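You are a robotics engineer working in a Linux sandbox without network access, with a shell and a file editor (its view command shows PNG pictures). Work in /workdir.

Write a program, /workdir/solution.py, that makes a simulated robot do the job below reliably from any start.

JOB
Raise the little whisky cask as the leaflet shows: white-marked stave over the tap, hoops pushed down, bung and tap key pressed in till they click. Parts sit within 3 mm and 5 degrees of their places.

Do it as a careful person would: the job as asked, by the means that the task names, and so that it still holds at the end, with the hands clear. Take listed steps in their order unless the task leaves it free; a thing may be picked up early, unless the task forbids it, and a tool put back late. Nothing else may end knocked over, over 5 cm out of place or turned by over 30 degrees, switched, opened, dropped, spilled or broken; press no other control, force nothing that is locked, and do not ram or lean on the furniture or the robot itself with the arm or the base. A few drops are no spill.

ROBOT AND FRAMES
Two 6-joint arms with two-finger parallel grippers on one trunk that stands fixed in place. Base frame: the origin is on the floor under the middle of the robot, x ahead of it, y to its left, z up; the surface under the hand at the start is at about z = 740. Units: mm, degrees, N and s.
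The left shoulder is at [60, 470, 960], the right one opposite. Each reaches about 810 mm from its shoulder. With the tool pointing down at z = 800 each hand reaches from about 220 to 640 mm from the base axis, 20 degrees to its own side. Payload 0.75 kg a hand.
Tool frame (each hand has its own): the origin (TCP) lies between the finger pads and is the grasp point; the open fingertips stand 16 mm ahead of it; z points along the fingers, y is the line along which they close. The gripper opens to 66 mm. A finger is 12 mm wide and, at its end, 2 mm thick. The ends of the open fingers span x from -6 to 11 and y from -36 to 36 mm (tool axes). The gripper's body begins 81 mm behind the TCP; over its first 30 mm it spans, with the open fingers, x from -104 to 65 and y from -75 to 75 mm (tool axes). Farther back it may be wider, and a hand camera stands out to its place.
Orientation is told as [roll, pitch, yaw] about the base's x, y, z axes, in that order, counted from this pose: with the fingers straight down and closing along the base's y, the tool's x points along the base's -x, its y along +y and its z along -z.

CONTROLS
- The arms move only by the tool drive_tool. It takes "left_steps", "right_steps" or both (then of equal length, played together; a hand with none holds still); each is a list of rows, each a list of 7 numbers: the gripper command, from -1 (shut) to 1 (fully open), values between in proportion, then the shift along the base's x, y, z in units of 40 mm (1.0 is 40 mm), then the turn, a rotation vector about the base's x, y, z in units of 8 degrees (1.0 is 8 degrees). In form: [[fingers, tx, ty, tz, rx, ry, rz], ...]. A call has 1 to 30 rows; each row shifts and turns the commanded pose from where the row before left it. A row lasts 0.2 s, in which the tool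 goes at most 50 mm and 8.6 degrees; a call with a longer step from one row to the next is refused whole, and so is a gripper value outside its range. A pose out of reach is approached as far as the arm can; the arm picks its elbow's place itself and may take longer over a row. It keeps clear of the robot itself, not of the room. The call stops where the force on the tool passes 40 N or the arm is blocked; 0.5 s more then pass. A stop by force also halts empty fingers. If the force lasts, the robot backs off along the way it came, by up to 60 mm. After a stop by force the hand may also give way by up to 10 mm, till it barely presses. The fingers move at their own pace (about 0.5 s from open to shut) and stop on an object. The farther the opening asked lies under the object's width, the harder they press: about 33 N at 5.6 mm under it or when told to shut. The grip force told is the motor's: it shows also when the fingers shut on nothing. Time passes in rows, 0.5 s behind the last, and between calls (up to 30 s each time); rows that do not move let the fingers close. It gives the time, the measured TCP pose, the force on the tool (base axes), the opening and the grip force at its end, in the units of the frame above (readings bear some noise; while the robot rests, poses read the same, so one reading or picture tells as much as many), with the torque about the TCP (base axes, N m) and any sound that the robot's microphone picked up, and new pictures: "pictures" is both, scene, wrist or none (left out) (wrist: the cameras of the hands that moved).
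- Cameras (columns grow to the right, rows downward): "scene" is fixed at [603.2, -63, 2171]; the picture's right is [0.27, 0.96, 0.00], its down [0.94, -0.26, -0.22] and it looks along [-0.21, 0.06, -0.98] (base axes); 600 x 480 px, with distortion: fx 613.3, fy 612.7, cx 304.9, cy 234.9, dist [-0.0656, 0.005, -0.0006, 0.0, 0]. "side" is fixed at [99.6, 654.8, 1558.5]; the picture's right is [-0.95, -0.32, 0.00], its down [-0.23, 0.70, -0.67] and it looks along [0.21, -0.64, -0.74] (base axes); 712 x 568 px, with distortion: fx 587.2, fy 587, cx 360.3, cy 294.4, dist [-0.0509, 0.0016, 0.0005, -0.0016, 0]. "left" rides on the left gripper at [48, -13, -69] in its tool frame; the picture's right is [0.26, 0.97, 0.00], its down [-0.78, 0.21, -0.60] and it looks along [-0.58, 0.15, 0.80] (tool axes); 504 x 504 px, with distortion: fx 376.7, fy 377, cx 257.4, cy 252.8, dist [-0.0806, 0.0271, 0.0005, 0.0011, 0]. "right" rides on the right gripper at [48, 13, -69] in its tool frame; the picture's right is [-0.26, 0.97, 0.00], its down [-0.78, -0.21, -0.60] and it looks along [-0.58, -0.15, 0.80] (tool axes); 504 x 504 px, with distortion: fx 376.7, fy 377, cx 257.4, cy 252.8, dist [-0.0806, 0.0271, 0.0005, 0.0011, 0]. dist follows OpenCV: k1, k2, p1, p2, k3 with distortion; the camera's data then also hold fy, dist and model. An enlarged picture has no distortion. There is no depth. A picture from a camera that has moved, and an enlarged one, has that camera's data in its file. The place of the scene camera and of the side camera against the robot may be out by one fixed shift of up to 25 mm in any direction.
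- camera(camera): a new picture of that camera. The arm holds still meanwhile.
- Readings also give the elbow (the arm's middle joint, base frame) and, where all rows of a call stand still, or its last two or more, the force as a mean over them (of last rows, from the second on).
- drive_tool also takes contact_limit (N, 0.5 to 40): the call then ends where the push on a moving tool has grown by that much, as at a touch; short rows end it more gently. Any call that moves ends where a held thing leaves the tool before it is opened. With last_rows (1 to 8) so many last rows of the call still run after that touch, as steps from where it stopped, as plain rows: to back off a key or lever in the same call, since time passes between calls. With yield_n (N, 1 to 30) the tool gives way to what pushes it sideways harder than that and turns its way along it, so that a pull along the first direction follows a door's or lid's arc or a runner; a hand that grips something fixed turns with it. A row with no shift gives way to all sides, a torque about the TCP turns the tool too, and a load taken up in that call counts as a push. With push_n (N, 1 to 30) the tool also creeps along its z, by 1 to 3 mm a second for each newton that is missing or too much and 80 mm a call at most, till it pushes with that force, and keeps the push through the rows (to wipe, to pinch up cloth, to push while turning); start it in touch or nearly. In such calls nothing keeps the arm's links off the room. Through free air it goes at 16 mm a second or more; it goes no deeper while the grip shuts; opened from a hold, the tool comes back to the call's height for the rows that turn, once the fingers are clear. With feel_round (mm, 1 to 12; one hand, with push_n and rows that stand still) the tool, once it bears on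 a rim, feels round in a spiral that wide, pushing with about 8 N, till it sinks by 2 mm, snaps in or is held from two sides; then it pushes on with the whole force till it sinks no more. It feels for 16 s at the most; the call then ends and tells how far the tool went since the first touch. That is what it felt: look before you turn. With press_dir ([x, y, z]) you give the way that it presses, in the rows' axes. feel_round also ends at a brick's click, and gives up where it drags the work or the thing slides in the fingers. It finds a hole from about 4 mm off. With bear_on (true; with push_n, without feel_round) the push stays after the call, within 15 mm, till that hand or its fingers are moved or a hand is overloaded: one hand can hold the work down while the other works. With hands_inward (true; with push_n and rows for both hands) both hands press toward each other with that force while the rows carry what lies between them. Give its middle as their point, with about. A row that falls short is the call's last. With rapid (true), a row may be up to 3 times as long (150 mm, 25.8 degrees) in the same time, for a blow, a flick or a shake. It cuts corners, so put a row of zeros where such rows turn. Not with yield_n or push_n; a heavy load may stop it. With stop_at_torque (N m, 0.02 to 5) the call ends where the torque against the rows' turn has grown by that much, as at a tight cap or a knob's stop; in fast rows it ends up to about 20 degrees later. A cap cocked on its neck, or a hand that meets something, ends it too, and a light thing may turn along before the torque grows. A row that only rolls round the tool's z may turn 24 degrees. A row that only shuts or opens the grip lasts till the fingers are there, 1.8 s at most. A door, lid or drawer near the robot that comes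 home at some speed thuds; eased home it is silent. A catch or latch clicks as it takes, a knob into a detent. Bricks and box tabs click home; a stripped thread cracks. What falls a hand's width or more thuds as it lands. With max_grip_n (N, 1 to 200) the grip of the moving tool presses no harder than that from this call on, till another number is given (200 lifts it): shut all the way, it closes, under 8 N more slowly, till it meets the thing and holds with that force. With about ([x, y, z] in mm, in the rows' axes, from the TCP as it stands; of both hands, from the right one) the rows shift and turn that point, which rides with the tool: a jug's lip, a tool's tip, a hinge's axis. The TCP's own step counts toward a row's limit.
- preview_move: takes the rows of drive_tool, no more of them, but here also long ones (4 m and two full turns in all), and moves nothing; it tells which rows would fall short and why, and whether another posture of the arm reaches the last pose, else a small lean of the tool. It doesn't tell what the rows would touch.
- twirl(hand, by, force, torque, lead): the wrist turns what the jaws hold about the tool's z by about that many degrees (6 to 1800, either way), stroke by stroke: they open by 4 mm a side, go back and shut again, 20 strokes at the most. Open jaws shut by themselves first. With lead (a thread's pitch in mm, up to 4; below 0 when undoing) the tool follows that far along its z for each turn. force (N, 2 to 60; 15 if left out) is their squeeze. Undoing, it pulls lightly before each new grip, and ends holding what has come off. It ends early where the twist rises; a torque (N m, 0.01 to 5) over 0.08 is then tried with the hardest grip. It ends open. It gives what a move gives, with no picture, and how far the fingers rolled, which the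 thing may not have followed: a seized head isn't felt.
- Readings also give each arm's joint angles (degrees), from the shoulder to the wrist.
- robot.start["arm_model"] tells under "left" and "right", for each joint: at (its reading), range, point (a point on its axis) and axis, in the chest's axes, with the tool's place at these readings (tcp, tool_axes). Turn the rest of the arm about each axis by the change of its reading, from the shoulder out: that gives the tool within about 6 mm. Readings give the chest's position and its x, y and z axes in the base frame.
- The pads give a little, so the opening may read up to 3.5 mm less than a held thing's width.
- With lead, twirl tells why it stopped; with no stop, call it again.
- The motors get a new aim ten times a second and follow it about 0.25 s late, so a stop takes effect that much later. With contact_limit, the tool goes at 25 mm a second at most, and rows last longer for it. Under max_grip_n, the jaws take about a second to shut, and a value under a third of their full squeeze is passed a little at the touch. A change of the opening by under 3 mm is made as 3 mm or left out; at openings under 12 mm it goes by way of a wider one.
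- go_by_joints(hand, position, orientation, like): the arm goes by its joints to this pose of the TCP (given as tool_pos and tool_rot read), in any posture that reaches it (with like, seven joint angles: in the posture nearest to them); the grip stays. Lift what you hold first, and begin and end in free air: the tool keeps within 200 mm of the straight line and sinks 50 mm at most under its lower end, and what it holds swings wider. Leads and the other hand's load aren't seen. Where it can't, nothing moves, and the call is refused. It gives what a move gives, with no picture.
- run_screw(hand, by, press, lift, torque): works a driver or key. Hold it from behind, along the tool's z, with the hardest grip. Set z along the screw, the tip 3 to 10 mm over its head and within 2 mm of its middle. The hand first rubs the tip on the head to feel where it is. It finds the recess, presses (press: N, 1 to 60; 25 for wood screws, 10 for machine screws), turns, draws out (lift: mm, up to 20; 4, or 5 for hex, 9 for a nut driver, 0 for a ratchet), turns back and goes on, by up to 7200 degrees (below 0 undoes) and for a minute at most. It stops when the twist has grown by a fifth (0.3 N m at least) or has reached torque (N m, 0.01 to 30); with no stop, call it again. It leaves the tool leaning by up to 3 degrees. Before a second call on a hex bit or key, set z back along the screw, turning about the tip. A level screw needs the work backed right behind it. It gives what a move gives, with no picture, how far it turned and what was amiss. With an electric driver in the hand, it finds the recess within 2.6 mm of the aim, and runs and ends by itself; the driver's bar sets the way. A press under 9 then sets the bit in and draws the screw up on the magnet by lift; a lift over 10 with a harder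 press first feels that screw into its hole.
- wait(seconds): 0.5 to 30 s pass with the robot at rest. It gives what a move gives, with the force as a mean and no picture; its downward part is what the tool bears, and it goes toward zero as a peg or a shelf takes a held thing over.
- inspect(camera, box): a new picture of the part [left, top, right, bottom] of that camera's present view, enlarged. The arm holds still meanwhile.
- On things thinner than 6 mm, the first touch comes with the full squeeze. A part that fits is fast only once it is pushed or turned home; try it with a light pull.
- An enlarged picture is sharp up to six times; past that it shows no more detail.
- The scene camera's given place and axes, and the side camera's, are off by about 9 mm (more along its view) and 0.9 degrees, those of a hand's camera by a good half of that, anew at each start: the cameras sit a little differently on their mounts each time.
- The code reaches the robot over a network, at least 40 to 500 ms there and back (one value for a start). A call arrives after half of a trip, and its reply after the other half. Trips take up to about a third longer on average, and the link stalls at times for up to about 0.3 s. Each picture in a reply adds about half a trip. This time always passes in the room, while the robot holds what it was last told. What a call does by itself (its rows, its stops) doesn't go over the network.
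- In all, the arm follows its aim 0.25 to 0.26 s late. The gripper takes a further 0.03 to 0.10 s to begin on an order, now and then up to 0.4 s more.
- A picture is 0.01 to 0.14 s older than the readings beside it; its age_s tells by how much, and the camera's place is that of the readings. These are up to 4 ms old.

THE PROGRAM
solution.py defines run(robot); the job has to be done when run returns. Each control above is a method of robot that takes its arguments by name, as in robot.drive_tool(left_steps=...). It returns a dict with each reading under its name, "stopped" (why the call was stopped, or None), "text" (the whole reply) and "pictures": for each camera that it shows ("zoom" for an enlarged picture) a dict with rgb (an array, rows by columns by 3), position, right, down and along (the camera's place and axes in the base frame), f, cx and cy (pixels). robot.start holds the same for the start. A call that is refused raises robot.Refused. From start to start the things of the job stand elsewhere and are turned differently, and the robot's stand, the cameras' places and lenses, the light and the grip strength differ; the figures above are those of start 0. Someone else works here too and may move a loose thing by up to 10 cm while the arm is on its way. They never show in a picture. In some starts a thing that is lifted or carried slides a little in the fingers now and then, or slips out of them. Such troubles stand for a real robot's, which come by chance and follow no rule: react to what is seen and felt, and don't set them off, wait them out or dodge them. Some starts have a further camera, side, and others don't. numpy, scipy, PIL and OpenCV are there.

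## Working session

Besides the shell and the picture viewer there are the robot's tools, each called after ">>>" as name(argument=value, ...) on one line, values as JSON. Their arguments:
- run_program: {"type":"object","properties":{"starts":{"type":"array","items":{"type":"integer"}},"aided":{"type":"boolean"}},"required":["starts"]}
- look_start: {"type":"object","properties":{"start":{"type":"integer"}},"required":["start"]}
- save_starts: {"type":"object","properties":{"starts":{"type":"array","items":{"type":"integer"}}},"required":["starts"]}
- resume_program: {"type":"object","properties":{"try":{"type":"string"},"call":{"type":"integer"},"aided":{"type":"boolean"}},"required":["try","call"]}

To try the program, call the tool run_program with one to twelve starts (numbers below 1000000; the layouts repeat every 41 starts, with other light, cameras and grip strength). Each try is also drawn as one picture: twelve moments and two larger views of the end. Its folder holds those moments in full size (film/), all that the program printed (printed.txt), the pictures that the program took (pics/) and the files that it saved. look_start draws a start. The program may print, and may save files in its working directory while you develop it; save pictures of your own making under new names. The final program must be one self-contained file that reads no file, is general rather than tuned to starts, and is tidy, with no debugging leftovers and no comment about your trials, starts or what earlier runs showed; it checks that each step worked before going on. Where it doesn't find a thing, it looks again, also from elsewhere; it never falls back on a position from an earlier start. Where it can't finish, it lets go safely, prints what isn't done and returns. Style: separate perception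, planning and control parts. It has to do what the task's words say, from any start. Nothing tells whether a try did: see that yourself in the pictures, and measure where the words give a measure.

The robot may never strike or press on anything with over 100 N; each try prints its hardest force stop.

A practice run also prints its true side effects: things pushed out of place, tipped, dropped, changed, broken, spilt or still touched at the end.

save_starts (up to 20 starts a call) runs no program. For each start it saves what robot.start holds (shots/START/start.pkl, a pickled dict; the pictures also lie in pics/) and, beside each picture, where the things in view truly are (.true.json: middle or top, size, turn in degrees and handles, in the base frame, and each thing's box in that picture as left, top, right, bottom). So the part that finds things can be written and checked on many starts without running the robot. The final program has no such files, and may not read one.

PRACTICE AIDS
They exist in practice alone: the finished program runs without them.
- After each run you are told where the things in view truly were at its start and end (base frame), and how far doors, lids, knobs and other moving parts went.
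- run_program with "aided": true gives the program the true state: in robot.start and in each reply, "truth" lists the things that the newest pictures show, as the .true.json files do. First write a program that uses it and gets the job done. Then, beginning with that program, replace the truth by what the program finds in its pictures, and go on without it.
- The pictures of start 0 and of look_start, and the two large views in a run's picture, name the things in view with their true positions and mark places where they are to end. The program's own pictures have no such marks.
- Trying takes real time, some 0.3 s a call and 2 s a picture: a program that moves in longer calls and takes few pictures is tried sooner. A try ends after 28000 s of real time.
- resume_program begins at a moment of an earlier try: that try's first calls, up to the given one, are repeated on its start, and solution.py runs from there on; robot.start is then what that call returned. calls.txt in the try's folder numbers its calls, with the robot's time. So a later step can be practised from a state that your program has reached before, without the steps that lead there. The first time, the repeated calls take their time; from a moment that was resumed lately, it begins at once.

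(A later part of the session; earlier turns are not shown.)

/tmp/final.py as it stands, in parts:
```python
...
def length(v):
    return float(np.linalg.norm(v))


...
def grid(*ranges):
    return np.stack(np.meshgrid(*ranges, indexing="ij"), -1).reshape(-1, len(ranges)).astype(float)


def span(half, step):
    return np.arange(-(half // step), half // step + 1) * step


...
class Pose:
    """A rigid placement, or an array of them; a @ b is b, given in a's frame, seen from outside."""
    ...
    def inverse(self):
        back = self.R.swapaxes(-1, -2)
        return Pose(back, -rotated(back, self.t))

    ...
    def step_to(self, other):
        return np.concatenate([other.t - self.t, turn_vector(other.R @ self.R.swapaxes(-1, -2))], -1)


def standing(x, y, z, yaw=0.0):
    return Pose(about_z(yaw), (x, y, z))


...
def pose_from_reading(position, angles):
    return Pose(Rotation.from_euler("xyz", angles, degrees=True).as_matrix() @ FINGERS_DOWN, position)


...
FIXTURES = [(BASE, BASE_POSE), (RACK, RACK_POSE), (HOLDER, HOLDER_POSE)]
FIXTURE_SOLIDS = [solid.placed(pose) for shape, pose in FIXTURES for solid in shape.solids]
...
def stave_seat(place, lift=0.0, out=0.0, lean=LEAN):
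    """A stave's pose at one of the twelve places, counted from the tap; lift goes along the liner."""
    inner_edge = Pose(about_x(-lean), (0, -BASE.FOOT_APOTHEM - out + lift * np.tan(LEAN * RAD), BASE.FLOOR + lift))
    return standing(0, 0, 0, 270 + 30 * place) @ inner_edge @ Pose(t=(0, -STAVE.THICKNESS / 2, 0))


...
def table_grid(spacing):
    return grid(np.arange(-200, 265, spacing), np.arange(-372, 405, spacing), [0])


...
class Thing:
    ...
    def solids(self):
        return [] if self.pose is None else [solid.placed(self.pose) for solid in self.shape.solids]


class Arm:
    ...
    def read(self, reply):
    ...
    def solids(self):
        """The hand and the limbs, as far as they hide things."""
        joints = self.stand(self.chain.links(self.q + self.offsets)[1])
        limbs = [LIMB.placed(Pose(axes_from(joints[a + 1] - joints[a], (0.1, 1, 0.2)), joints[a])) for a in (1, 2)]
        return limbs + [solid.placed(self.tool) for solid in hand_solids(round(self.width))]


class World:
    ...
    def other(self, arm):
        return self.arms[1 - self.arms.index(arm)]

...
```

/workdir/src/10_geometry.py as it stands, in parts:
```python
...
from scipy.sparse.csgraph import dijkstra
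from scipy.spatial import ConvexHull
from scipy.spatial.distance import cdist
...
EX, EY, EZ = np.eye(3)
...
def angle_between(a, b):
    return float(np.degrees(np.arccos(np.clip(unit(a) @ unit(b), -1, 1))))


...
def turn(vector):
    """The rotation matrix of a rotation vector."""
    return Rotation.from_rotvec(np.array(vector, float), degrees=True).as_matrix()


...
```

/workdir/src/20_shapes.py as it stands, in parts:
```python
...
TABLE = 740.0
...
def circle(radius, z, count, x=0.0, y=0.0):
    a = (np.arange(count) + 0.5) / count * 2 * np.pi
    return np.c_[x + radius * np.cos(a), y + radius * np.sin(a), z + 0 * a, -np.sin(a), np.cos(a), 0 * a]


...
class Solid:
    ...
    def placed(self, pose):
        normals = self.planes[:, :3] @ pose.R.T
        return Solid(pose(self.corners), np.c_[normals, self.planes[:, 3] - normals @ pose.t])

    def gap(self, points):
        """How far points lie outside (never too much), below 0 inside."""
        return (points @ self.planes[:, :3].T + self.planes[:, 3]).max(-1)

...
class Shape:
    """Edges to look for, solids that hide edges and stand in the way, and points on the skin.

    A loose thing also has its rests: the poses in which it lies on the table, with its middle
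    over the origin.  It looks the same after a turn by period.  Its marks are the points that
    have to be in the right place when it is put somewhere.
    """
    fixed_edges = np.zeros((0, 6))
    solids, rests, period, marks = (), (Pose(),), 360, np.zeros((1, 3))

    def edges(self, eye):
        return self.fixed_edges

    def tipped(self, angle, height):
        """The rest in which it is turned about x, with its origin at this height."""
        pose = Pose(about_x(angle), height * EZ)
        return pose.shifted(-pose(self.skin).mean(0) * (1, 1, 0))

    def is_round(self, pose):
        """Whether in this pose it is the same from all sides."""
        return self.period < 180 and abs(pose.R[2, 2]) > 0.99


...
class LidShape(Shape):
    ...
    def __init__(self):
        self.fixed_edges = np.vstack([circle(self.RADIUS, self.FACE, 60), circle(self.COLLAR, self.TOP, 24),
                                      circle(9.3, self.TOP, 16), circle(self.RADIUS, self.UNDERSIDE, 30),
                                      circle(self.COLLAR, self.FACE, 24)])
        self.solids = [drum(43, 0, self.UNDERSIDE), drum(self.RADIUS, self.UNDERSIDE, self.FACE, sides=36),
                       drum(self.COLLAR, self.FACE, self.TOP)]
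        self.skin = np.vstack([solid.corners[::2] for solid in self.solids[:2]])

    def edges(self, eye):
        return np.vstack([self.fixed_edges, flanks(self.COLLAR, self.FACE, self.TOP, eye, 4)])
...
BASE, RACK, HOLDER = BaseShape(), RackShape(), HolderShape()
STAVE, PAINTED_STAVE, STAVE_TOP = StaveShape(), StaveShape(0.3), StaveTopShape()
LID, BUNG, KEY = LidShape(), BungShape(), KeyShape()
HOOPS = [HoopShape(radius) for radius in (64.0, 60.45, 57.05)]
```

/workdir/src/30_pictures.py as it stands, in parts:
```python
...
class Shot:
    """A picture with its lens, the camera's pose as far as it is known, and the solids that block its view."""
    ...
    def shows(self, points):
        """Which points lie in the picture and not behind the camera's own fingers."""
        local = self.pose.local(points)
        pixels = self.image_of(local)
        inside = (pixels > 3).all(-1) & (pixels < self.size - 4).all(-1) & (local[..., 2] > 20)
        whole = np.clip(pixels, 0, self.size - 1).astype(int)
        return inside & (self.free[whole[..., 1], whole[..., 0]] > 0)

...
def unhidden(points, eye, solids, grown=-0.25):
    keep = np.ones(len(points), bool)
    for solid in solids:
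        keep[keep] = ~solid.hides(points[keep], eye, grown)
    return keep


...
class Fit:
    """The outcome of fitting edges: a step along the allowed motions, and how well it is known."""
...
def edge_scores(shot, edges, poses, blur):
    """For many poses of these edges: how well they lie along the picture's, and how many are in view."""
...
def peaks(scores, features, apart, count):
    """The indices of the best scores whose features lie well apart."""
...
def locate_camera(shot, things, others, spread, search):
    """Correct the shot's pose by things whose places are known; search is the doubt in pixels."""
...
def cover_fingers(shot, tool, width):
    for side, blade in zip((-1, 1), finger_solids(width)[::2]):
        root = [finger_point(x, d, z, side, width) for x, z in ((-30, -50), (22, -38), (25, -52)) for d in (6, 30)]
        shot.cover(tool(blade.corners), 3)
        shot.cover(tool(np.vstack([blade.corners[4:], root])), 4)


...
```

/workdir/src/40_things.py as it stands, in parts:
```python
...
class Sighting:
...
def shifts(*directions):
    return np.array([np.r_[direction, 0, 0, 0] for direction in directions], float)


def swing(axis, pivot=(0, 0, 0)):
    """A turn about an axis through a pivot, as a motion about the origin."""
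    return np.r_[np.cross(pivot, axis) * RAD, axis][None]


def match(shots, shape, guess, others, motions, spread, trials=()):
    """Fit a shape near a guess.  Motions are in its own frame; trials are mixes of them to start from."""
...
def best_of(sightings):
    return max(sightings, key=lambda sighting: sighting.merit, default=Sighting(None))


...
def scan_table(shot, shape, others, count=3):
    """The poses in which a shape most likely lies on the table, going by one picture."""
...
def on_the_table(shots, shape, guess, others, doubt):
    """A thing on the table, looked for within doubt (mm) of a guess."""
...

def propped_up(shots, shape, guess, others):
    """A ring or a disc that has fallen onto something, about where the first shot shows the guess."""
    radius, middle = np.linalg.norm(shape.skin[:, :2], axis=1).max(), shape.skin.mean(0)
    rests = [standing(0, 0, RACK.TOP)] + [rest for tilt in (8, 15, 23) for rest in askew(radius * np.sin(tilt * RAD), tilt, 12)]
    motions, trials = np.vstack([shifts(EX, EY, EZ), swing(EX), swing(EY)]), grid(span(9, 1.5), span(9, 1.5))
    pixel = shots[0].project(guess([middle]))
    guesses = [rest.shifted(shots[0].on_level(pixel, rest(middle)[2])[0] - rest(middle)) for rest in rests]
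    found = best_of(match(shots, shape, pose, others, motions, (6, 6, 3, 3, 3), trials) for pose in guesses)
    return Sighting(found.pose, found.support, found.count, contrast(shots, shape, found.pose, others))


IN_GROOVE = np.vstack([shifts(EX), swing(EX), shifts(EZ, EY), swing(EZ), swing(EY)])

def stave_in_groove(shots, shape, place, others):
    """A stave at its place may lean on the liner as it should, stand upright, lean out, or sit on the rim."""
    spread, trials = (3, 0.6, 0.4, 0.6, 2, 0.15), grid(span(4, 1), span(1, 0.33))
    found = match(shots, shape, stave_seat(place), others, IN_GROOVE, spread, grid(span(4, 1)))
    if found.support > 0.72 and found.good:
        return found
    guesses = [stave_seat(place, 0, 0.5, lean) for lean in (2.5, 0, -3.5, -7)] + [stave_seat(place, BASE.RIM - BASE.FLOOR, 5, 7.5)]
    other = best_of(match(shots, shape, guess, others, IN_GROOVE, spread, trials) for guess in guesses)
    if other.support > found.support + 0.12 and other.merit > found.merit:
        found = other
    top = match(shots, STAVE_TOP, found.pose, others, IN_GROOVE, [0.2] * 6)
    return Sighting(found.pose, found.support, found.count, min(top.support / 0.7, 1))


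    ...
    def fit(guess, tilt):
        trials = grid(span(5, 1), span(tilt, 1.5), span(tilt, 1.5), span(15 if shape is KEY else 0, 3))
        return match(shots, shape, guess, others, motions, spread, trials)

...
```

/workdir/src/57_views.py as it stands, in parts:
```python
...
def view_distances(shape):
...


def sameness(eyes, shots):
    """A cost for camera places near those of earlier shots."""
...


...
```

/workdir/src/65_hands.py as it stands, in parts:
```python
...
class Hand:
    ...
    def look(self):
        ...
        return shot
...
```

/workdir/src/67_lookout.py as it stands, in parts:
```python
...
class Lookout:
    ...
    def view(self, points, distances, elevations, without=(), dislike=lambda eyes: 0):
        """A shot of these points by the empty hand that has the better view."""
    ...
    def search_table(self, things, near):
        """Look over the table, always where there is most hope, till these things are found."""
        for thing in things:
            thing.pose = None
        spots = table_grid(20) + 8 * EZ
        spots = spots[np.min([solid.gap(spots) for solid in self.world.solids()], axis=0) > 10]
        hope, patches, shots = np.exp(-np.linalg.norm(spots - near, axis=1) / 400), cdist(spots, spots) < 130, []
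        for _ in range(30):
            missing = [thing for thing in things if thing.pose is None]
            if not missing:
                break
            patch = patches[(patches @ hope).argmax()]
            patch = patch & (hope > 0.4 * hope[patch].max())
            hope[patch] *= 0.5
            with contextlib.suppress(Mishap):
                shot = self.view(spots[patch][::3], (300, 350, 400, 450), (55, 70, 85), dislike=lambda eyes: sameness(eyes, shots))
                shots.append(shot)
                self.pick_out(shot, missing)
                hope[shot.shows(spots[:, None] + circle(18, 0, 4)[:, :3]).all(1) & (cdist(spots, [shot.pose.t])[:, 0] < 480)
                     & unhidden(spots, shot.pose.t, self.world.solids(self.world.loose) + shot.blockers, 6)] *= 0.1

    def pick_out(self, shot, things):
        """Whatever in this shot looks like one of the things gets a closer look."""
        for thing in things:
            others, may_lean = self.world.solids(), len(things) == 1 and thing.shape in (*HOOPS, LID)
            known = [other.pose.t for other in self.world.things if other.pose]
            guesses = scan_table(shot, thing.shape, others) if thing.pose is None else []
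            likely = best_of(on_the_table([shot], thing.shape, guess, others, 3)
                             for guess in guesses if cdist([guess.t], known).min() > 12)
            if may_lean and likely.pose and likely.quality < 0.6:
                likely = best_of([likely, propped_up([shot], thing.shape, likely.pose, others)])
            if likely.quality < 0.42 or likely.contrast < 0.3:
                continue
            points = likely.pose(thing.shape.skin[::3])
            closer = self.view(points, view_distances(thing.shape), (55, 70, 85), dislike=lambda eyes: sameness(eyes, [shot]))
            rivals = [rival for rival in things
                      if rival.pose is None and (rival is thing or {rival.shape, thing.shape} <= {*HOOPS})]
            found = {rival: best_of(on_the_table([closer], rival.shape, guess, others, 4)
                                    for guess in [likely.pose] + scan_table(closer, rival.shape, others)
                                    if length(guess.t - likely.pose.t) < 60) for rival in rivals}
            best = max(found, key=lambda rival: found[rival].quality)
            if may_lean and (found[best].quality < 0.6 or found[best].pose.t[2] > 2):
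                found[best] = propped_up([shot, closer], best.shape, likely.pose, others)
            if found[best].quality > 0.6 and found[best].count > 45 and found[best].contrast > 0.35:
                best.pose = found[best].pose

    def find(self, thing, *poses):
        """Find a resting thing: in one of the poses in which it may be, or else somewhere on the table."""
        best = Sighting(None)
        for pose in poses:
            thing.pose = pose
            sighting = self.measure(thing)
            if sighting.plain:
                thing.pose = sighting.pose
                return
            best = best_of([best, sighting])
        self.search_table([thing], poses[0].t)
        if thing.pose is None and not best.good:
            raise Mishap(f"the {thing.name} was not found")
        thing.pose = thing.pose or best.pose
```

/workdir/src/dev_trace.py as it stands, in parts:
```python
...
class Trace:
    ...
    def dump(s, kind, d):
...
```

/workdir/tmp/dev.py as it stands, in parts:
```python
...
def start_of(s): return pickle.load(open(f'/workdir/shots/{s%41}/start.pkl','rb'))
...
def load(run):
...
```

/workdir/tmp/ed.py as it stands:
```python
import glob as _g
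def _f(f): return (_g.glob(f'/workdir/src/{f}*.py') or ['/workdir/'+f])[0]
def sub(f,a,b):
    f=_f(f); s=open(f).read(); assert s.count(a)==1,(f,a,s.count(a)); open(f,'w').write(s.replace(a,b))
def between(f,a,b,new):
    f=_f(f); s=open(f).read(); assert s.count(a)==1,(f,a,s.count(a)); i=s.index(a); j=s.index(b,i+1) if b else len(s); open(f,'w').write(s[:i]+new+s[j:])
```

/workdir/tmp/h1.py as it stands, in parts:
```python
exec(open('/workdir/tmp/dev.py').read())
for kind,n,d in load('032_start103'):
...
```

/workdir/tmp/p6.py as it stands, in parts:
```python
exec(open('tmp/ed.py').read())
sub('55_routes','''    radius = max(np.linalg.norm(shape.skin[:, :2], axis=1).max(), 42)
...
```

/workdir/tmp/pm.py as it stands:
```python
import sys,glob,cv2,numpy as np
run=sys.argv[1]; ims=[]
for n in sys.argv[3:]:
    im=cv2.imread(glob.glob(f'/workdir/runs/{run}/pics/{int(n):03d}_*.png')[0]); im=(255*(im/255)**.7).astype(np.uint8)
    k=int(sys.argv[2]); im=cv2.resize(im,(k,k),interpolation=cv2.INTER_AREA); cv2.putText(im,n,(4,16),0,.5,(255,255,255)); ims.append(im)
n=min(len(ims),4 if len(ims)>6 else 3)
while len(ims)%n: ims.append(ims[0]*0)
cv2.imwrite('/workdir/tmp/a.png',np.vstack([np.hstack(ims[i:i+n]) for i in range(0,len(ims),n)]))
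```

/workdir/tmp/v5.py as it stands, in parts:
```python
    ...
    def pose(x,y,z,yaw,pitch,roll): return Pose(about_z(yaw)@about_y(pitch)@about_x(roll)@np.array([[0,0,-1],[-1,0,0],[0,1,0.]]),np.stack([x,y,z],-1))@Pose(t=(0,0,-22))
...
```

View /workdir/tmp/a.png

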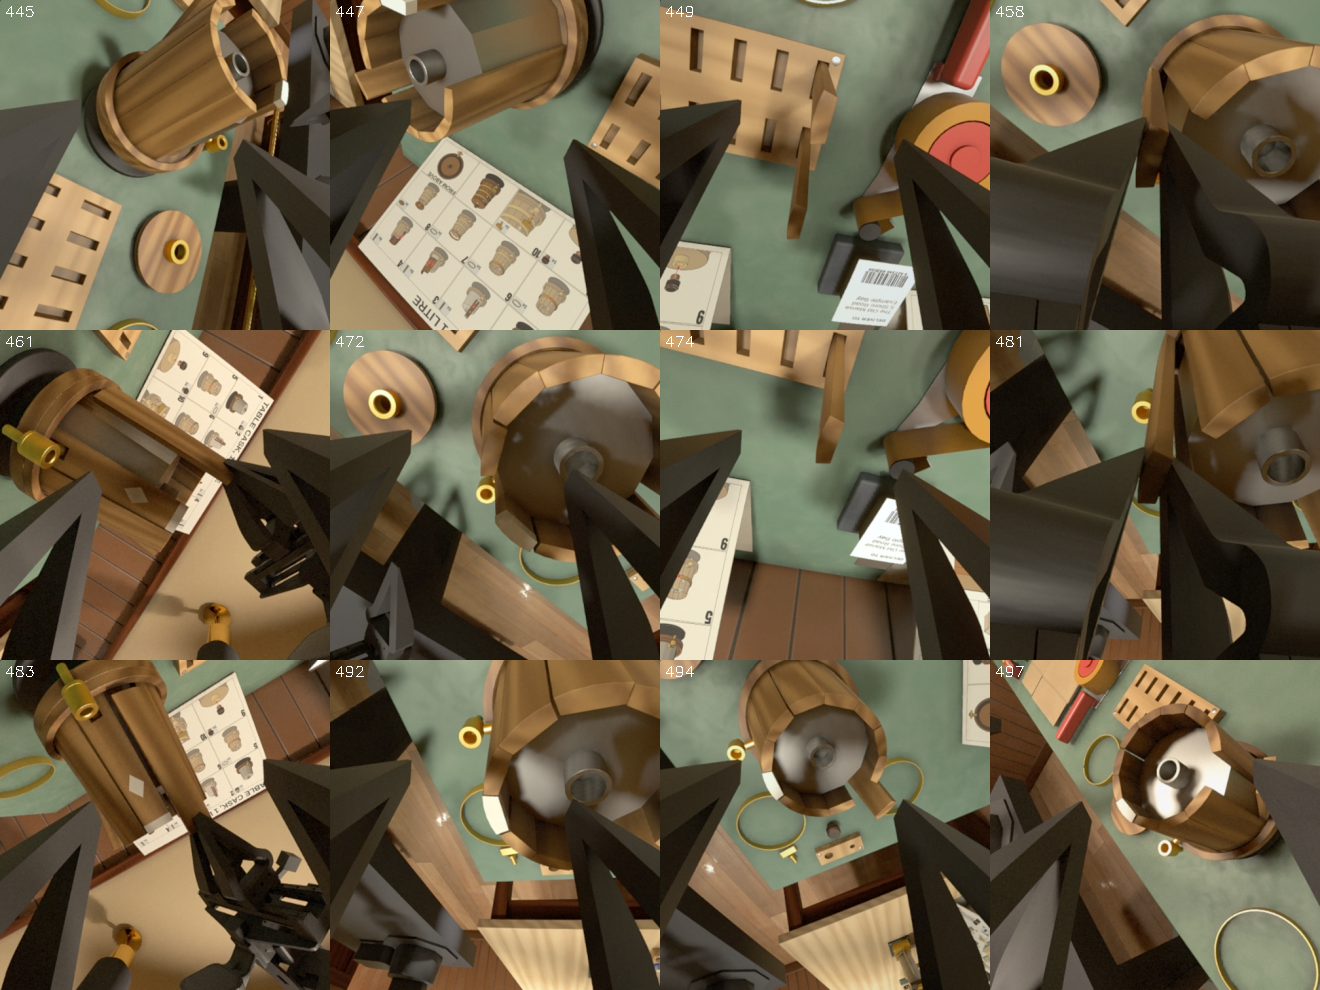

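```bash
cd /workdir && sed -n 1,45p src/40_things.py; grep -n "def locate_camera" -A22 src/3*.py | cut -d- -f3- | cut -c1-150; grep -n "def find_bench" -A6 src/35*.py | cut -c1-150
```

```text
# ======================================================================================
# Perception: where the loose things are
# ======================================================================================

class Sighting:
    """A pose read from pictures; support is the share that was found of the count of edges expected there."""

    def __init__(self, pose, support=0.0, count=0, contrast=1.0):
        self.pose, self.support, self.count, self.contrast = pose, support, count, contrast
        self.quality = support - min(0.6 * (1 - contrast), 0.2)
        self.merit = (self.quality - 0.25) * np.sqrt(count)
        self.good = self.quality > 0.5 and self.merit > 1.8
        self.plain = self.good and support > 0.62


def shifts(*directions):
    return np.array([np.r_[direction, 0, 0, 0] for direction in directions], float)


def swing(axis, pivot=(0, 0, 0)):
    """A turn about an axis through a pivot, as a motion about the origin."""
    return np.r_[np.cross(pivot, axis) * RAD, axis][None]


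def match(shots, shape, guess, others, motions, spread, trials=()):
    """Fit a shape near a guess.  Motions are in its own frame; trials are mixes of them to start from."""
    motions = np.c_[motions[:, :3] @ guess.R.T, motions[:, 3:] @ guess.R.T]
    step = np.zeros(len(motions))
    if len(trials):
        trials, scores = np.pad(trials, ((0, 0), (0, len(motions) - trials.shape[1]))), np.zeros(len(trials))
        for shot in shots:
            edges = seen_edges(shot, [(shape, guess)], others, clipped=False)
            own = moved_edges(guess.inverse(), edges[::1 + len(edges) // 90])
            scores += edge_scores(shot, own, guess.moved(trials @ motions), 2.0)[0]
        step = trials[np.argmax(scores - 0.01 * np.abs(scores).max() * np.linalg.norm(trials / spread, axis=1))]
    for reaches in ((5, 4), (3, 2)):
        pose = guess.moved(step @ motions)
        views = [(shot, moved_edges(guess @ pose.inverse(), seen_edges(shot, [(shape, pose)], others))) for shot in shots]
        fit = fit_edges(views, guess.t, spread, reaches, motions, step)
        step = fit.step
    return Sighting(guess.moved(step @ motions), fit.support, fit.count)


src/30_pictures.py:257:def locate_camera(shot, things, others, spread, search):
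    """Correct the shot's pose by things whose places are known; search is the doubt in pixels."""
    before, starts = shot.pose, [np.zeros(6)]
    if search > 5:
        edges = seen_edges(shot, things, others, clipped=False)
        pixels = shot.project(edges[:, :3])
        edges = edges[(pixels > -search).all(1) & (pixels < shot.size + search).all(1)]
        if len(edges) < 20:
            return Fit(np.zeros(6), np.zeros((6, 6)), 0.0, 0)
        edges = edges[::max(1, len(edges) // 220)]
        variants = list(itertools.product((-5, -2.5, 0, 2.5, 5), (0.96, 1, 1.04))) if search > 25 else [(0, 1.0)]
        shifts = best_shifts(shot, edges, search, 2.0 if search > 25 else 1.3, 4 if search > 25 else 1, variants)
        starts += [step_to_pixels(shot, edges[:, :3], moved, before.t, spread) for _, moved in shifts]
    fits = []
    for step in starts:
        for reaches in ((7, 5, 4) if search > 25 else (5, 4), (3, 2, 2)):
            shot.pose = camera_after(before, step)
            edges = seen_edges(shot, things, others)
            shot.pose = before
            fit = fit_edges([(shot, edges)], before.t, spread, reaches, start=step)
            step = fit.step
        fits.append(fit)
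    best = max(fits, key=lambda fit: fit.support * np.sqrt(fit.count) - 0.1 * length(fit.step / spread) ** 2)
6:def find_bench(shot, staves):
7-    """The bench's pose in the frame that the shot's pose is told in, or None.
8-
9-    The liner's round top is looked for all over the table.  The rim under it then tells how the
10-    camera is tilted, and the tap and the rack tell how the bench is turned.
11-    """
12-    told = shot.pose
```

```bash
cd /workdir && cat >> tmp/dev.py <<'E'
def pic_shot(run,n,origin,things,others=()):
    """a shot of a final-build run, tied to the bench by these (shape,pose) things"""
    f=glob.glob(f'/workdir/runs/{run}/pics/{n:03d}_*.png')[0]; pic=json.load(open(f[:-3]+'json')); pic['rgb']=cv2.imread(f)[...,::-1]
    sh=Shot(pic); sh.pose=standing(*origin,TABLE).inverse()@sh.pose; hand='left' if 'left' in f else 'right'
    s0=start_of(0); mount=pose_from_reading(s0[hand+'_tool_pos'],s0[hand+'_tool_rot']).inverse()@Shot(s0['pictures'][hand]).pose
    cover_fingers(sh,sh.pose@mount.inverse(),66); sh.blockers=[]; sh.n=n
    sh.fit=locate_camera(sh,FIXTURES+things,list(others),[12]*3+[4]*3,50)
    if sh.fit.support>.5: sh.fit=locate_camera(sh,FIXTURES+things,list(others),[5]*3+[2]*3,8)
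    return sh
E
cat > tmp/h2.py <<'E'
exec(open('/workdir/tmp/dev.py').read())
ring=[(STAVE,stave_seat(k)) for k in range(12) if k!=4]
others=FIXTURE_SOLIDS+[STAVE.solids[0].placed(p) for _,p in ring]
S=[pic_shot('034_start136',n,(500,94.5),ring) for n in (494,497,499,501,503,505,507,511,513,515,517,519,521,523,525)]
print([(s.n,round(s.fit.support,2)) for s in S]); S=[s for s in S if s.fit.support>.65]
pickle.dump([(s.n,s.pose.R,s.pose.t) for s in S],open('/workdir/tmp/p136.pkl','wb'))
for a,b in zip(S[::2],S[1::2]):
    f=stave_in_groove([a,b],STAVE,4,others); print(a.n,b.n,'now',round(f.support,2),f.count,round(f.contrast,2),Pose().step_to(stave_seat(4).inverse()@f.pose))
    f=best_of(match([a,b],STAVE,stave_seat(4,0,.5,l),others,IN_GROOVE,(3,1,1,1.5,2,.3),grid(span(4,1),span(1,.33))) for l in np.arange(-6,-16,-2))
    print('   wide',round(f.support,2),f.count,Pose().step_to(stave_seat(4).inverse()@f.pose))
E
timeout 400 python3 tmp/h2.py; python3 tmp/pm.py 034_start136 260 130 133 146 148 159 161 172 177 191 194 198 209
```

```text
[(494, 0.75), (497, 0.79), (499, 0.62), (501, 0.77), (503, 0.7), (505, 0.77), (507, 0.76), (511, 0.72), (513, 0.97), (515, 0.85), (517, 0.97), (519, 1.0), (521, 0.8), (523, 0.85), (525, 0.97)]
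494 497 now 0.74 35 0.67 [ 0.68 -0.33 -1.01 11.85 -0.02  0.31]
   wide 1.0 37 [-0.65 -0.73 -1.06 15.26 -0.06  0.29]
501 503 now 0.6 52 0.82 [-3.14 -0.08  0.22  0.16 -0.01  0.  ]
   wide 0.74 73 [-0.06 -0.46 -1.77 13.31 -0.02  0.17]
505 507 now 0.4 85 0.52 [-0.69 -0.69 -1.   12.52 -0.02  0.06]
   wide 0.79 87 [-0.7  -0.25  0.33 15.09  0.09 -0.49]
511 513 now 0.27 15 0.41 [ 0.12 -0.02  0.01  0.03  0.   -0.2 ]
   wide 0.91 44 [-2.49 -0.71 -0.69 15.16 -0.03 -0.29]
515 517 now 0.0 0 0.0 [-4.  0.  0.  0.  0.  0.]
   wide 0.0 0 [-4.   -0.42 -0.9  10.01 -0.    0.  ]
519 521 now 0.0 0 0.0 [-4.  0.  0.  0.  0.  0.]
   wide 0.0 0 [-4.   -0.42 -0.9  10.01 -0.    0.  ]
523 525 now 0.0 0 0.0 [-4.  0.  0.  0.  0.  0.]
   wide 0.0 0 [-4.   -0.42 -0.9  10.01 -0.    0.  ]
```

View /workdir/tmp/a.png

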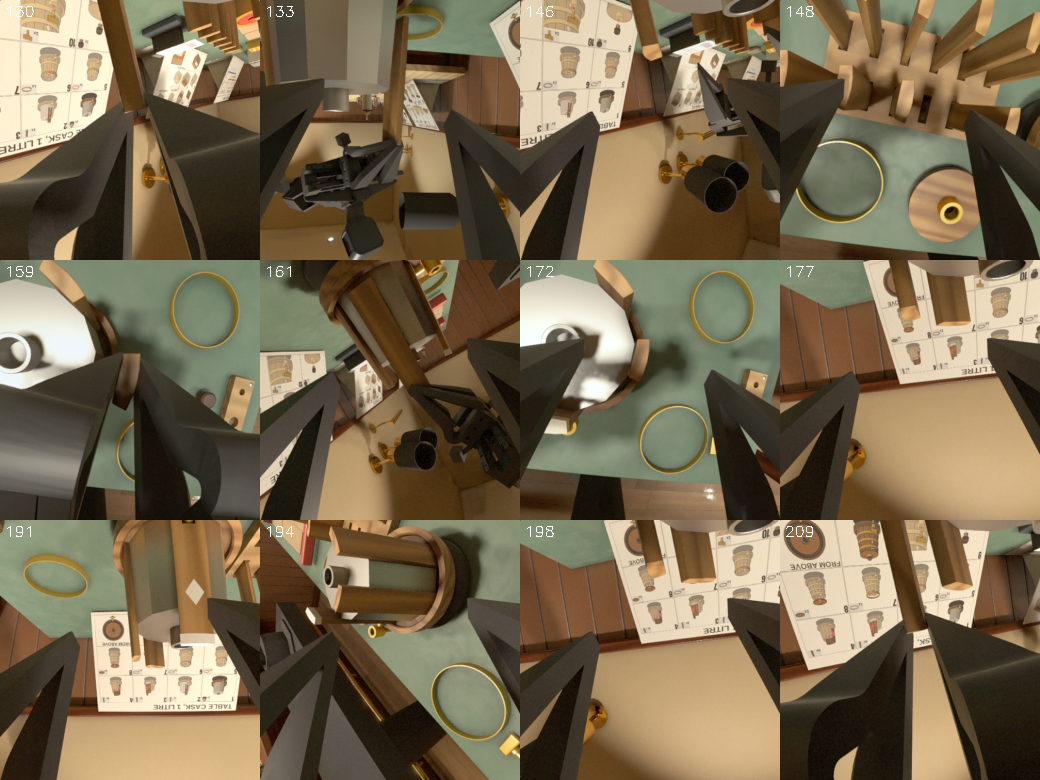

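```bash
cd /workdir && python3 - <<'E'
exec(open('tmp/ed.py').read())
sub('40_','''    guesses = [stave_seat(place, 0, 0.5, lean) for lean in (2.5, 0, -3.5, -7)] + [stave_seat(place, BASE.RIM - BASE.FLOOR, 5, 7.5)]
''','''    guesses = [stave_seat(place, 0, 0.5, lean) for lean in (2.5, 0, -2.5, -5, -7.5, -10, -12.5)]
    guesses.append(stave_seat(place, BASE.RIM - BASE.FLOOR, 5, 7.5))
''')
E
sed -n 46,99p src/40_things.py; grep -n "^def edge_scores" -A16 src/30_pictures.py | cut -d- -f2-
cat > tmp/h3.py <<'E'
exec(open('/workdir/tmp/dev.py').read())
ring=[(STAVE,stave_seat(k)) for k in range(12)]+[(LID,standing(-90,154,0))]
ns=sorted(int(os.path.basename(f).split('_')[0]) for f in glob.glob('/workdir/runs/034_start144/pics/*.png'))
out=[]
for n in [n for n in ns if n>ns[-104]]:
    f=glob.glob(f'/workdir/runs/034_start144/pics/{n:03d}_*.json')[0]; p=json.load(open(f)); d=np.array([411,121,775])-p['position']
    u,v=d@p['right']/(d@p['along']),d@p['down']/(d@p['along'])
    if abs(u)<.55 and -.55<v<.1 and d@p['along']>0:
        s=pic_shot('034_start144',n,(450,-55),ring)
        if s.fit.support>.65: out.append((n,s.pose.R,s.pose.t))
print([o[0] for o in out]); pickle.dump(out,open('/workdir/tmp/p144.pkl','wb'))
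E
timeout 400 python3 tmp/h3.py
```

```text
def best_of(sightings):
    return max(sightings, key=lambda sighting: sighting.merit, default=Sighting(None))


def share_on(shot, points, mask):
    """For many groups of points: the share that is in view, and the share of those that falls on the mask."""
    shown = shot.shows(points)
    columns, rows = np.moveaxis(np.clip(shot.project(points), 0, shot.size - 1).astype(int), -1, 0)
    return shown.mean(1), (shown * mask[rows, columns]).sum(1) / np.maximum(shown.sum(1), 1)


def likely_spots(shot, shape, rest, others):
    """The spots on the table at which something of about this size covers the cloth."""
    skin = rest(shape.skin)
    level, radius = skin[:, 2].mean(), np.linalg.norm(skin[:, :2], axis=1).max()
    is_ring = shape.is_round(rest) and radius > 40
    core, slack = (circle(radius, level, 10), 7) if is_ring else (circle(3, level, 3), 1)
    spots = table_grid(3 if radius > 40 else 2)
    spots = spots[np.linalg.norm(spots - shot.pose.t, axis=1) < 560]
    shown, filled = share_on(shot, spots[:, None] + core[:, :3], cv2.dilate(shot.off_cloth, np.ones((slack, slack), np.uint8)))
    spots = spots[(shown > 0.45) & (filled > 0.8)]
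    surroundings = spots[:, None] + circle(radius + 12, level, 12)[:, :3]
    spots = spots[share_on(shot, surroundings, shot.off_cloth * shot.over_table)[1] < 0.65]
    spots = spots[np.min([solid.gap(spots + 10 * EZ) for solid in others], axis=0) > 0]
    return spots if is_ring else spots[unhidden(spots + level * EZ, shot.pose.t, [*others, *shot.blockers], 3)]


@functools.cache
def aspect(shape, rest, yaw, elevation):
    """Some of the edges that a resting shape, turned by yaw, shows to an eye that lies toward +x."""
    eye = (standing(0, 0, 0, yaw) @ rest).local(about_y(-elevation) @ (300 * EX))
    edges = shape.edges(eye)
    edges = edges[unhidden(edges[:, :3], eye, shape.solids)]
    return edges[::1 + len(edges) // 70]


def scan_table(shot, shape, others, count=3):
    """The poses in which a shape most likely lies on the table, going by one picture."""
    tried = []
    for rest in shape.rests:
        spots = likely_spots(shot, shape, rest, others)
        x, y, z = unit(shot.pose.t - spots).T
        azimuths, elevations = np.arctan2(y, x) / RAD, np.round(np.arcsin(z) / RAD, -1)
        yaws = range(0, 360, 360 if shape.is_round(rest) else 4 if shape is STAVE else 12)
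        for yaw, elevation in itertools.product(yaws, set(elevations)):
            poses = Pose(about_z(azimuths + yaw), spots)[elevations == elevation] @ rest
            edges = aspect(shape, rest, yaw, elevation)
            scores, shown = edge_scores(shot, edges, poses, 2.0)
            tried.append((scores / np.maximum(shown, 0.7 * len(edges)), poses.R, poses.t))
    if not tried:
        return []
    scores, R, t = map(np.concatenate, zip(*tried))
    return [Pose(R[best], t[best]) for best in peaks(scores, np.c_[t, 12 * R[:, :, 2], 40 * R[:, 2]], 12, count)
            if scores[best] > 0.15]
195:def edge_scores(shot, edges, poses, blur):
    """For many poses of these edges: how well they lie along the picture's, and how many are in view."""
    if not len(edges):
        return np.zeros((2, len(poses.t)))
    scores, counts = [], []
    for first in range(0, len(poses.t), 2000):
        seen = shot.pose.inverse() @ poses[first:first + 2000]
        local = seen(edges[:, :3]).astype(np.float32)
        ways = (edges[:, 3:] @ seen.R.swapaxes(-1, -2)).astype(np.float32)
        along = unit(ways[..., :2] * local[..., 2:] - local[..., :2] * ways[..., 2:])
        pixels = shot.image_of(local)
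        inside = (pixels > 2).all(-1) & (pixels < shot.size - 3).all(-1) & (shot.sample(shot.free, pixels) > 0)
        scores.append(-((shot.sample(shot.grain(blur), pixels) * doubled(along)).sum(-1) * inside).sum(-1))
        counts.append(inside.sum(-1))
    return np.concatenate(scores), np.concatenate(counts)


[801, 822, 845, 847, 851, 856, 864, 877, 892, 894, 916, 918, 922, 924, 953, 964, 980, 989, 1013, 1015]
```

```bash
cd /workdir && python3 - <<'E'
exec(open('tmp/ed.py').read())
between('40_','def propped_up(','IN_GROOVE = ','''def propped_rests(shape, others):
    """The poses in which a ring or a disc comes to rest where it falls onto the other things."""
    rim = circle(np.linalg.norm(shape.skin[:, :2], axis=1).max(), 0, 48)[:, :3]
    floor, spots = table_grid(2), table_grid(4)
    heights = np.max([solid.high[2] * (solid.gap(floor + solid.centre * EZ) < 1) for solid in others if solid.low[2] < 25], axis=0)
    under = heights[KDTree(floor).query(spots[:, None] + rim)[1]]
    spots, under = spots[under.any(1)], under[under.any(1)]
    tilts = turn(grid(span(33, 3), span(33, 3), [0]))
    lifts = np.array([(under - rim @ R[2]).max(1) for R in tilts])
    return Pose(tilts[lifts.argmin(0)], spots + np.outer(lifts.min(0), EZ))[lifts.min(0) < 37]


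def scan_heaps(shot, shape, rests, others, count=4):
    """The rests on other things in which a ring or a disc most likely lies, going by one picture."""
    edges = shape.fixed_edges[::1 + len(shape.fixed_edges) // 90]
    rests = rests[shot.shows(rests.t) & (np.linalg.norm(rests.t - shot.pose.t, axis=1) < 560)]
    rests = rests[unhidden(rests.t + 25 * EZ, shot.pose.t, [*others, *shot.blockers])]
    if not len(rests.t):
        return []
    scores, shown = edge_scores(shot, edges, rests, 2.0)
    return [rests[best] for best in peaks(scores / np.maximum(shown, 0.7 * len(edges)), rests.t, 10, count)]


def propped_up(shots, shape, guess, others):
    """A ring or a disc that lies askew, near a guess."""
    motions = np.vstack([shifts(EX, EY, EZ), swing(EX), swing(EY)])
    for trials in grid(span(6, 1.5), span(6, 1.5), span(6, 2)), grid([0], [0], span(3, 1.5), span(6, 1.5), span(6, 1.5)):
        found = match(shots, shape, guess, others, motions, (6, 6, 3, 3, 3), trials)
        guess = found.pose
    return found


''')
sub('10_','from scipy.spatial import ConvexHull','from scipy.spatial import ConvexHull, KDTree')
E
grep -n "^def turn\|^def peaks" -A9 src/10_geometry.py src/30_pictures.py | cut -d- -f3- | head -30; grep -n "class HoopShape" -A20 src/20_shapes.py | cut -d- -f2-
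cat > tmp/h4.py <<'E'
exec(open('/workdir/tmp/dev.py').read())
ring=[(STAVE,stave_seat(k)) for k in range(12)]+[(LID,standing(-90,154,0))]
others=FIXTURE_SOLIDS+[s.placed(p) for sh,p in ring for s in sh.solids]
_l=locate_camera; locate_camera=lambda *a: Fit(0,0,0,0)
S=[]
for n,R,t in pickle.load(open('/workdir/tmp/p144.pkl','rb')): s=pic_shot('034_start144',n,(450,-55),ring); s.pose=Pose(R,t); S.append(s)
H=HOOPS[2]; t0=time.time(); rests=propped_rests(H,others); print(len(rests.t),time.time()-t0)
for a,b in zip(S,S[1:]):
    t0=time.time(); F=[propped_up([a],H,g,others) for g in scan_heaps(a,H,rests,others)]
    f=best_of(F); 
    if not f.pose: print(a.n,'none'); continue
    g=propped_up([a,b],H,f.pose,others); c=g.pose(7*EZ)
    W=[propped_up([a],H,x,others) for x in scan_heaps(a,H,rests[np.linalg.norm(rests.t[:,:2]-(-39,176),axis=1)>25],others)]; w=best_of(W); w2=propped_up([a,b],H,w.pose,others)
    print(a.n,f'{f.support:.2f}/{f.count} two {g.support:.2f}/{g.count}',c.round(1),round(angle_between(g.pose.R[:,2],EZ)),f'| wrong {w.support:.2f}/{w.count} {w2.support:.2f}/{w2.count}',w2.pose.t.round(),f'{time.time()-t0:.1f}s')
E
timeout 500 python3 tmp/h4.py
```

```text
src/10_geometry.py:62:def turn(vector):
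    """The rotation matrix of a rotation vector."""
    return Rotation.from_rotvec(np.array(vector, float), degrees=True).as_matrix()


src/10_geometry.py:67:def turn_vector(matrix):
    return Rotation.from_matrix(np.array(matrix)).as_rotvec(degrees=True)


def about(axis, angle):
    """The rotation about x, y or z (0, 1, 2); for many angles, many rotations."""
    angle = np.asarray(angle, float) * RAD
    i, j = (axis + 1) % 3, (axis + 2) % 3
    R = np.zeros(angle.shape + (3, 3))
    R[..., axis, axis] = 1

src/30_pictures.py:212:def peaks(scores, features, apart, count):
    """The indices of the best scores whose features lie well apart."""
    scores, best = scores.copy(), []
    for _ in range(count):
        best.append(int(scores.argmax()))
        scores[np.linalg.norm(features - features[best[-1]], axis=1) < apart] = -1e9
    return best


def best_shifts(shot, edges, reach, blur, count, variants=((0, 1.0),)):
185:class HoopShape(Shape):
    """A slightly tapered band; the origin is in the middle of its wide, lower edge."""
    HEIGHT, WALL, period = 14.0, 1.7, 15

    def __init__(self, radius):
        self.radius, self.top_radius = radius, radius - 1.2
        section = [(r + side * self.WALL / 2, z) for r, z in ((self.top_radius, self.HEIGHT), (radius, 0)) for side in (-1, 1)]
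        self.fixed_edges = np.vstack([circle(r, z, 60) for r, z in section])
        self.solids = ring_solids([(r + 0.4 * (r < radius - z / 12), z) for r, z in section], 24)
        self.skin, self.marks = self.fixed_edges[::3, :3], circle(radius, 0, 4)[:, :3]


class LidShape(Shape):
    """A disc on a spigot, with a brass collar round the bung's hole."""
    RADIUS, UNDERSIDE, FACE, COLLAR, TOP, period = 55.8, 8.4, 18.2, 15.8, 34.0, 15

    def __init__(self):
        self.fixed_edges = np.vstack([circle(self.RADIUS, self.FACE, 60), circle(self.COLLAR, self.TOP, 24),
                                      circle(9.3, self.TOP, 16), circle(self.RADIUS, self.UNDERSIDE, 30),
                                      circle(self.COLLAR, self.FACE, 24)])
        self.solids = [drum(43, 0, self.UNDERSIDE), drum(self.RADIUS, self.UNDERSIDE, self.FACE, sides=36),
8216 1.391261339187622
801 0.94/170 two 0.92/317 [-38.7 176.3  35.1] 6 | wrong 0.37/145 0.33/215 [-61. 178.  12.] 0.6s
822 0.90/143 two 0.87/310 [-38.6 176.4  35.1] 6 | wrong 0.34/122 0.50/112 [-92. 154.   0.] 0.6s
845 0.83/165 two 0.89/339 [-38.4 176.2  35.1] 6 | wrong 0.43/109 0.41/147 [-90. 154.   6.] 0.7s
847 0.92/181 two 0.90/318 [-38.5 176.2  35.2] 6 | wrong 0.36/64 0.38/76 [-91. 153.   2.] 0.6s
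851 0.89/147 two 0.90/326 [-38.6 176.2  35.2] 6 | wrong 0.35/101 0.31/164 [ 35. 178.  21.] 0.6s
856 0.93/179 two 0.93/179 [-38.5 176.2  35.2] 6 | wrong 0.35/155 0.34/153 [-71. 169.  20.] 0.6s
864 0.78/165 two 0.61/227 [ 41.5 339.4  32.2] 27 | wrong 0.78/165 0.61/227 [ 41. 336.  26.] 0.6s
877 0.53/98 two 0.33/227 [-82.1 166.3  23. ] 2 | wrong 0.53/98 0.33/227 [-82. 166.  16.] 0.6s
892 0.60/169 two 0.66/331 [-38.2 176.2  34.9] 6 | wrong 0.43/150 0.34/333 [-46. 180.  26.] 0.7s
894 0.89/167 two 0.89/293 [-38.4 176.2  35.2] 6 | wrong 0.30/113 0.38/45 [-90. 155.   3.] 0.6s
916 0.86/129 two 0.79/301 [-38.5 175.9  35.1] 6 | wrong 0.73/111 0.60/265 [-34. 176.  24.] 0.6s
918 0.79/168 two 0.83/337 [-38.8 176.4  34.6] 6 | wrong 0.49/151 0.43/277 [-87. 156.  14.] 0.7s
922 0.84/166 two 0.88/336 [-38.7 176.4  34.9] 6 | wrong 0.43/114 0.48/46 [-89. 153.   2.] 0.7s
924 0.92/170 two 0.88/241 [-38.7 176.3  35.1] 6 | wrong 0.39/117 0.39/128 [ 91. 347.  12.] 0.7s
953 0.49/103 two 0.31/293 [-76.3 177.8  34.8] 4 | wrong 0.49/103 0.31/293 [-76. 178.  28.] 0.6s
964 0.84/167 two 0.85/336 [-38.3 176.4  35.2] 6 | wrong 0.35/138 0.34/243 [-91. 148.  10.] 0.7s
980 0.87/181 two 0.88/339 [-38.4 176.3  35.3] 6 | wrong 0.35/109 0.24/191 [ 37. 257.  17.] 0.6s
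989 0.90/170 two 0.81/307 [-38.4 176.2  35. ] 6 | wrong 0.33/126 0.30/201 [ 37. 173.  18.] 0.6s
1013 0.74/144 two 0.79/311 [-38.5 176.4  35.2] 6 | wrong 0.36/112 0.31/309 [-42. 165.  30.] 0.6s
```

```bash
cd /workdir && python3 - <<'E'
exec(open('tmp/ed.py').read())
sub('20_','''        self.skin, self.marks = self.fixed_edges[::3, :3], circle(radius, 0, 4)[:, :3]
''','''        self.skin, self.marks = self.fixed_edges[::3, :3], circle(radius, 0, 4)[:, :3]
        self.sole = circle(radius, 0, 60)[:, :3]
''')
sub('20_','''        self.skin = np.vstack([solid.corners[::2] for solid in self.solids[:2]])
''','''        self.skin = np.vstack([solid.corners[::2] for solid in self.solids[:2]])
        self.sole = np.vstack([circle(20, 0, 6), circle(43, 0, 24), circle(self.RADIUS, self.UNDERSIDE, 30)])[:, :3]
''')
sub('20_','''have to be in the right place when it is put somewhere.
''','''have to be in the right place when it is put somewhere; a flat one lies on the points of its sole.
''')
between('40_','''    rim = circle(np.linalg.norm(shape.skin[:, :2], axis=1).max(), 0, 48)''','    spots, under = spots[under.any(1)]','''    floor, spots = table_grid(2), table_grid(4)
    heights = np.max([solid.high[2] * (solid.gap(floor + solid.centre * EZ) < 2) for solid in others if solid.low[2] < 25], axis=0)
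    under = heights[KDTree(floor).query(spots[:, None] + shape.sole * (1, 1, 0))[1]]
''')
sub('40_','under - rim @ R[2]','under - shape.sole @ R[2]')
between('67_','    def pick_out(','    def find(self, thing','''    def closer_view(self, shot, shape, pose):
        return self.view(pose(shape.skin[::3]), view_distances(shape), (55, 70, 85), dislike=lambda eyes: sameness(eyes, [shot]))

    def pick_out(self, shot, things):
        """Whatever in this shot looks like one of the things lying on the cloth gets a closer look."""
        for thing in things:
            others, known = self.world.solids(), [other.pose.t for other in self.world.things if other.pose]
            guesses = scan_table(shot, thing.shape, others) if thing.pose is None else []
            likely = best_of(on_the_table([shot], thing.shape, guess, others, 3)
                             for guess in guesses if cdist([guess.t], known).min() > 12)
            if likely.quality < 0.42 or likely.contrast < 0.3:
                continue
            closer = self.closer_view(shot, thing.shape, likely.pose)
            rivals = [rival for rival in things
                      if rival.pose is None and (rival is thing or {rival.shape, thing.shape} <= {*HOOPS})]
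            found = {rival: best_of(on_the_table([closer], rival.shape, guess, others, 4)
                                    for guess in [likely.pose] + scan_table(closer, rival.shape, others)
                                    if length(guess.t - likely.pose.t) < 60) for rival in rivals}
            best = max(found, key=lambda rival: found[rival].quality)
            if found[best].quality > 0.6 and found[best].count > 45 and found[best].contrast > 0.35:
                best.pose = found[best].pose

    def pick_out_propped(self, shot, thing):
        """The same for a ring or a disc that may lie on other things; two views have to agree on it."""
        shape, others = thing.shape, self.world.solids()
        likely = best_of(propped_up([shot], shape, guess, others) for guess in scan_heaps(shot, shape, others))
        if likely.support > 0.55 and likely.count > 50:
            closer = self.closer_view(shot, shape, likely.pose)
            found = propped_up([shot, closer], shape, likely.pose, others)
            if found.support > 0.65 and found.count > likely.count + 40:
                thing.pose = found.pose

''')
sub('67_','''                self.pick_out(shot, missing)
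''','''                self.pick_out(shot, missing)
                if len(missing) == 1 and missing[0].pose is None and missing[0].shape in (*HOOPS, LID):
                    self.pick_out_propped(shot, missing[0])
''')
sub('40_','def scan_heaps(shot, shape, rests, others, count=4):','def scan_heaps(shot, shape, others, count=4):')
sub('40_','''    edges = shape.fixed_edges[::1 + len(shape.fixed_edges) // 90]
''','''    edges, rests = shape.fixed_edges[::1 + len(shape.fixed_edges) // 90], propped_rests(shape, others)
''')
E
cat tmp/b11.py | head -14; for r in 022_start34 023_start34; do ls -la runs/$r/log.pkl; grep "SEARCH\|FOUND small\|MISHAP" runs/$r/log.txt | head -8 | cut -c1-120; done
```

```text
exec(open('/workdir/tmp/dev.py').read())
def world_of(sh,s):
    w=ideal_world(s)
    for t,(nm,p,sure) in zip(w.things,sh.d['things']): t.pose=p and Pose(*p); t.sure=sure
    return w
if __name__=='__main__':
  for s in map(int,sys.argv[1:]):
    L=[l.split() for l in open(f'/workdir/runs/017_start{s}/log.txt') if 'at_rest small hoop 2' in l]; ns=[int(l[0]) for l in L][:6]
    S=shots_of(f'017_start{s}',ns[0]-6,ns[-1]); off=np.r_[MARKED[s]-(11,135.9),740]
    for n,l in zip(ns,L):
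        shots=[x for x in S if x.n<=n][-2:]; w=world_of(shots[-1],s); t=w.hoops[2]; t.pose=t.home; t0=time.time()
        f=on_the_cask(shots,t,w.solids([t])); tr=[x for x in shots[-1].d['truth'] if 'small' in x['name']]
        print(s,n,'old',l[7],'new %.2f'%f.support,f.count,f.pose.t.round(1),'tilt %.0f'%angle_between(f.pose.R[:,2],EZ),tr and ((tr[0]['centre']-off-f.pose(7*EZ)).round(1),tr[0]['tilt']),'%.1fs'%(time.time()-t0))
-rw-r--r-- 1 agent agent 19904375 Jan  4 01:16 runs/022_start34/log.pkl
  24   53.9 SEARCH ['lid', 'large hoop', 'medium hoop', 'small hoop', 'bung', 'tap key']
  37   89.3 FOUND small hoop [-112.4, 285.7, 0.1] yaw -90 tilt 0 TRUE-seen [0.4, 0.2, -0.1] tilt 0
 607 1247.4 MISHAP stopped in row 28 (left hand): the held thing left the tool; the commanded pose is now the measured o
 627 1298.6 SEARCH ['small hoop']
 692 1461.5 MISHAP the small hoop was not found
 701 1493.9 SEARCH ['small hoop']
 766 1664.3 MISHAP the small hoop was not found
 775 1696.2 SEARCH ['small hoop']
-rw-r--r-- 1 agent agent 14087070 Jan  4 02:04 runs/023_start34/log.pkl
  24   56.0 SEARCH ['lid', 'large hoop', 'medium hoop', 'small hoop', 'bung', 'tap key']
  36   78.6 FOUND small hoop [-112.4, 285.5, -0.1] yaw -79 tilt 0 TRUE-seen [0.4, 0.4, 0.1] tilt 0
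```

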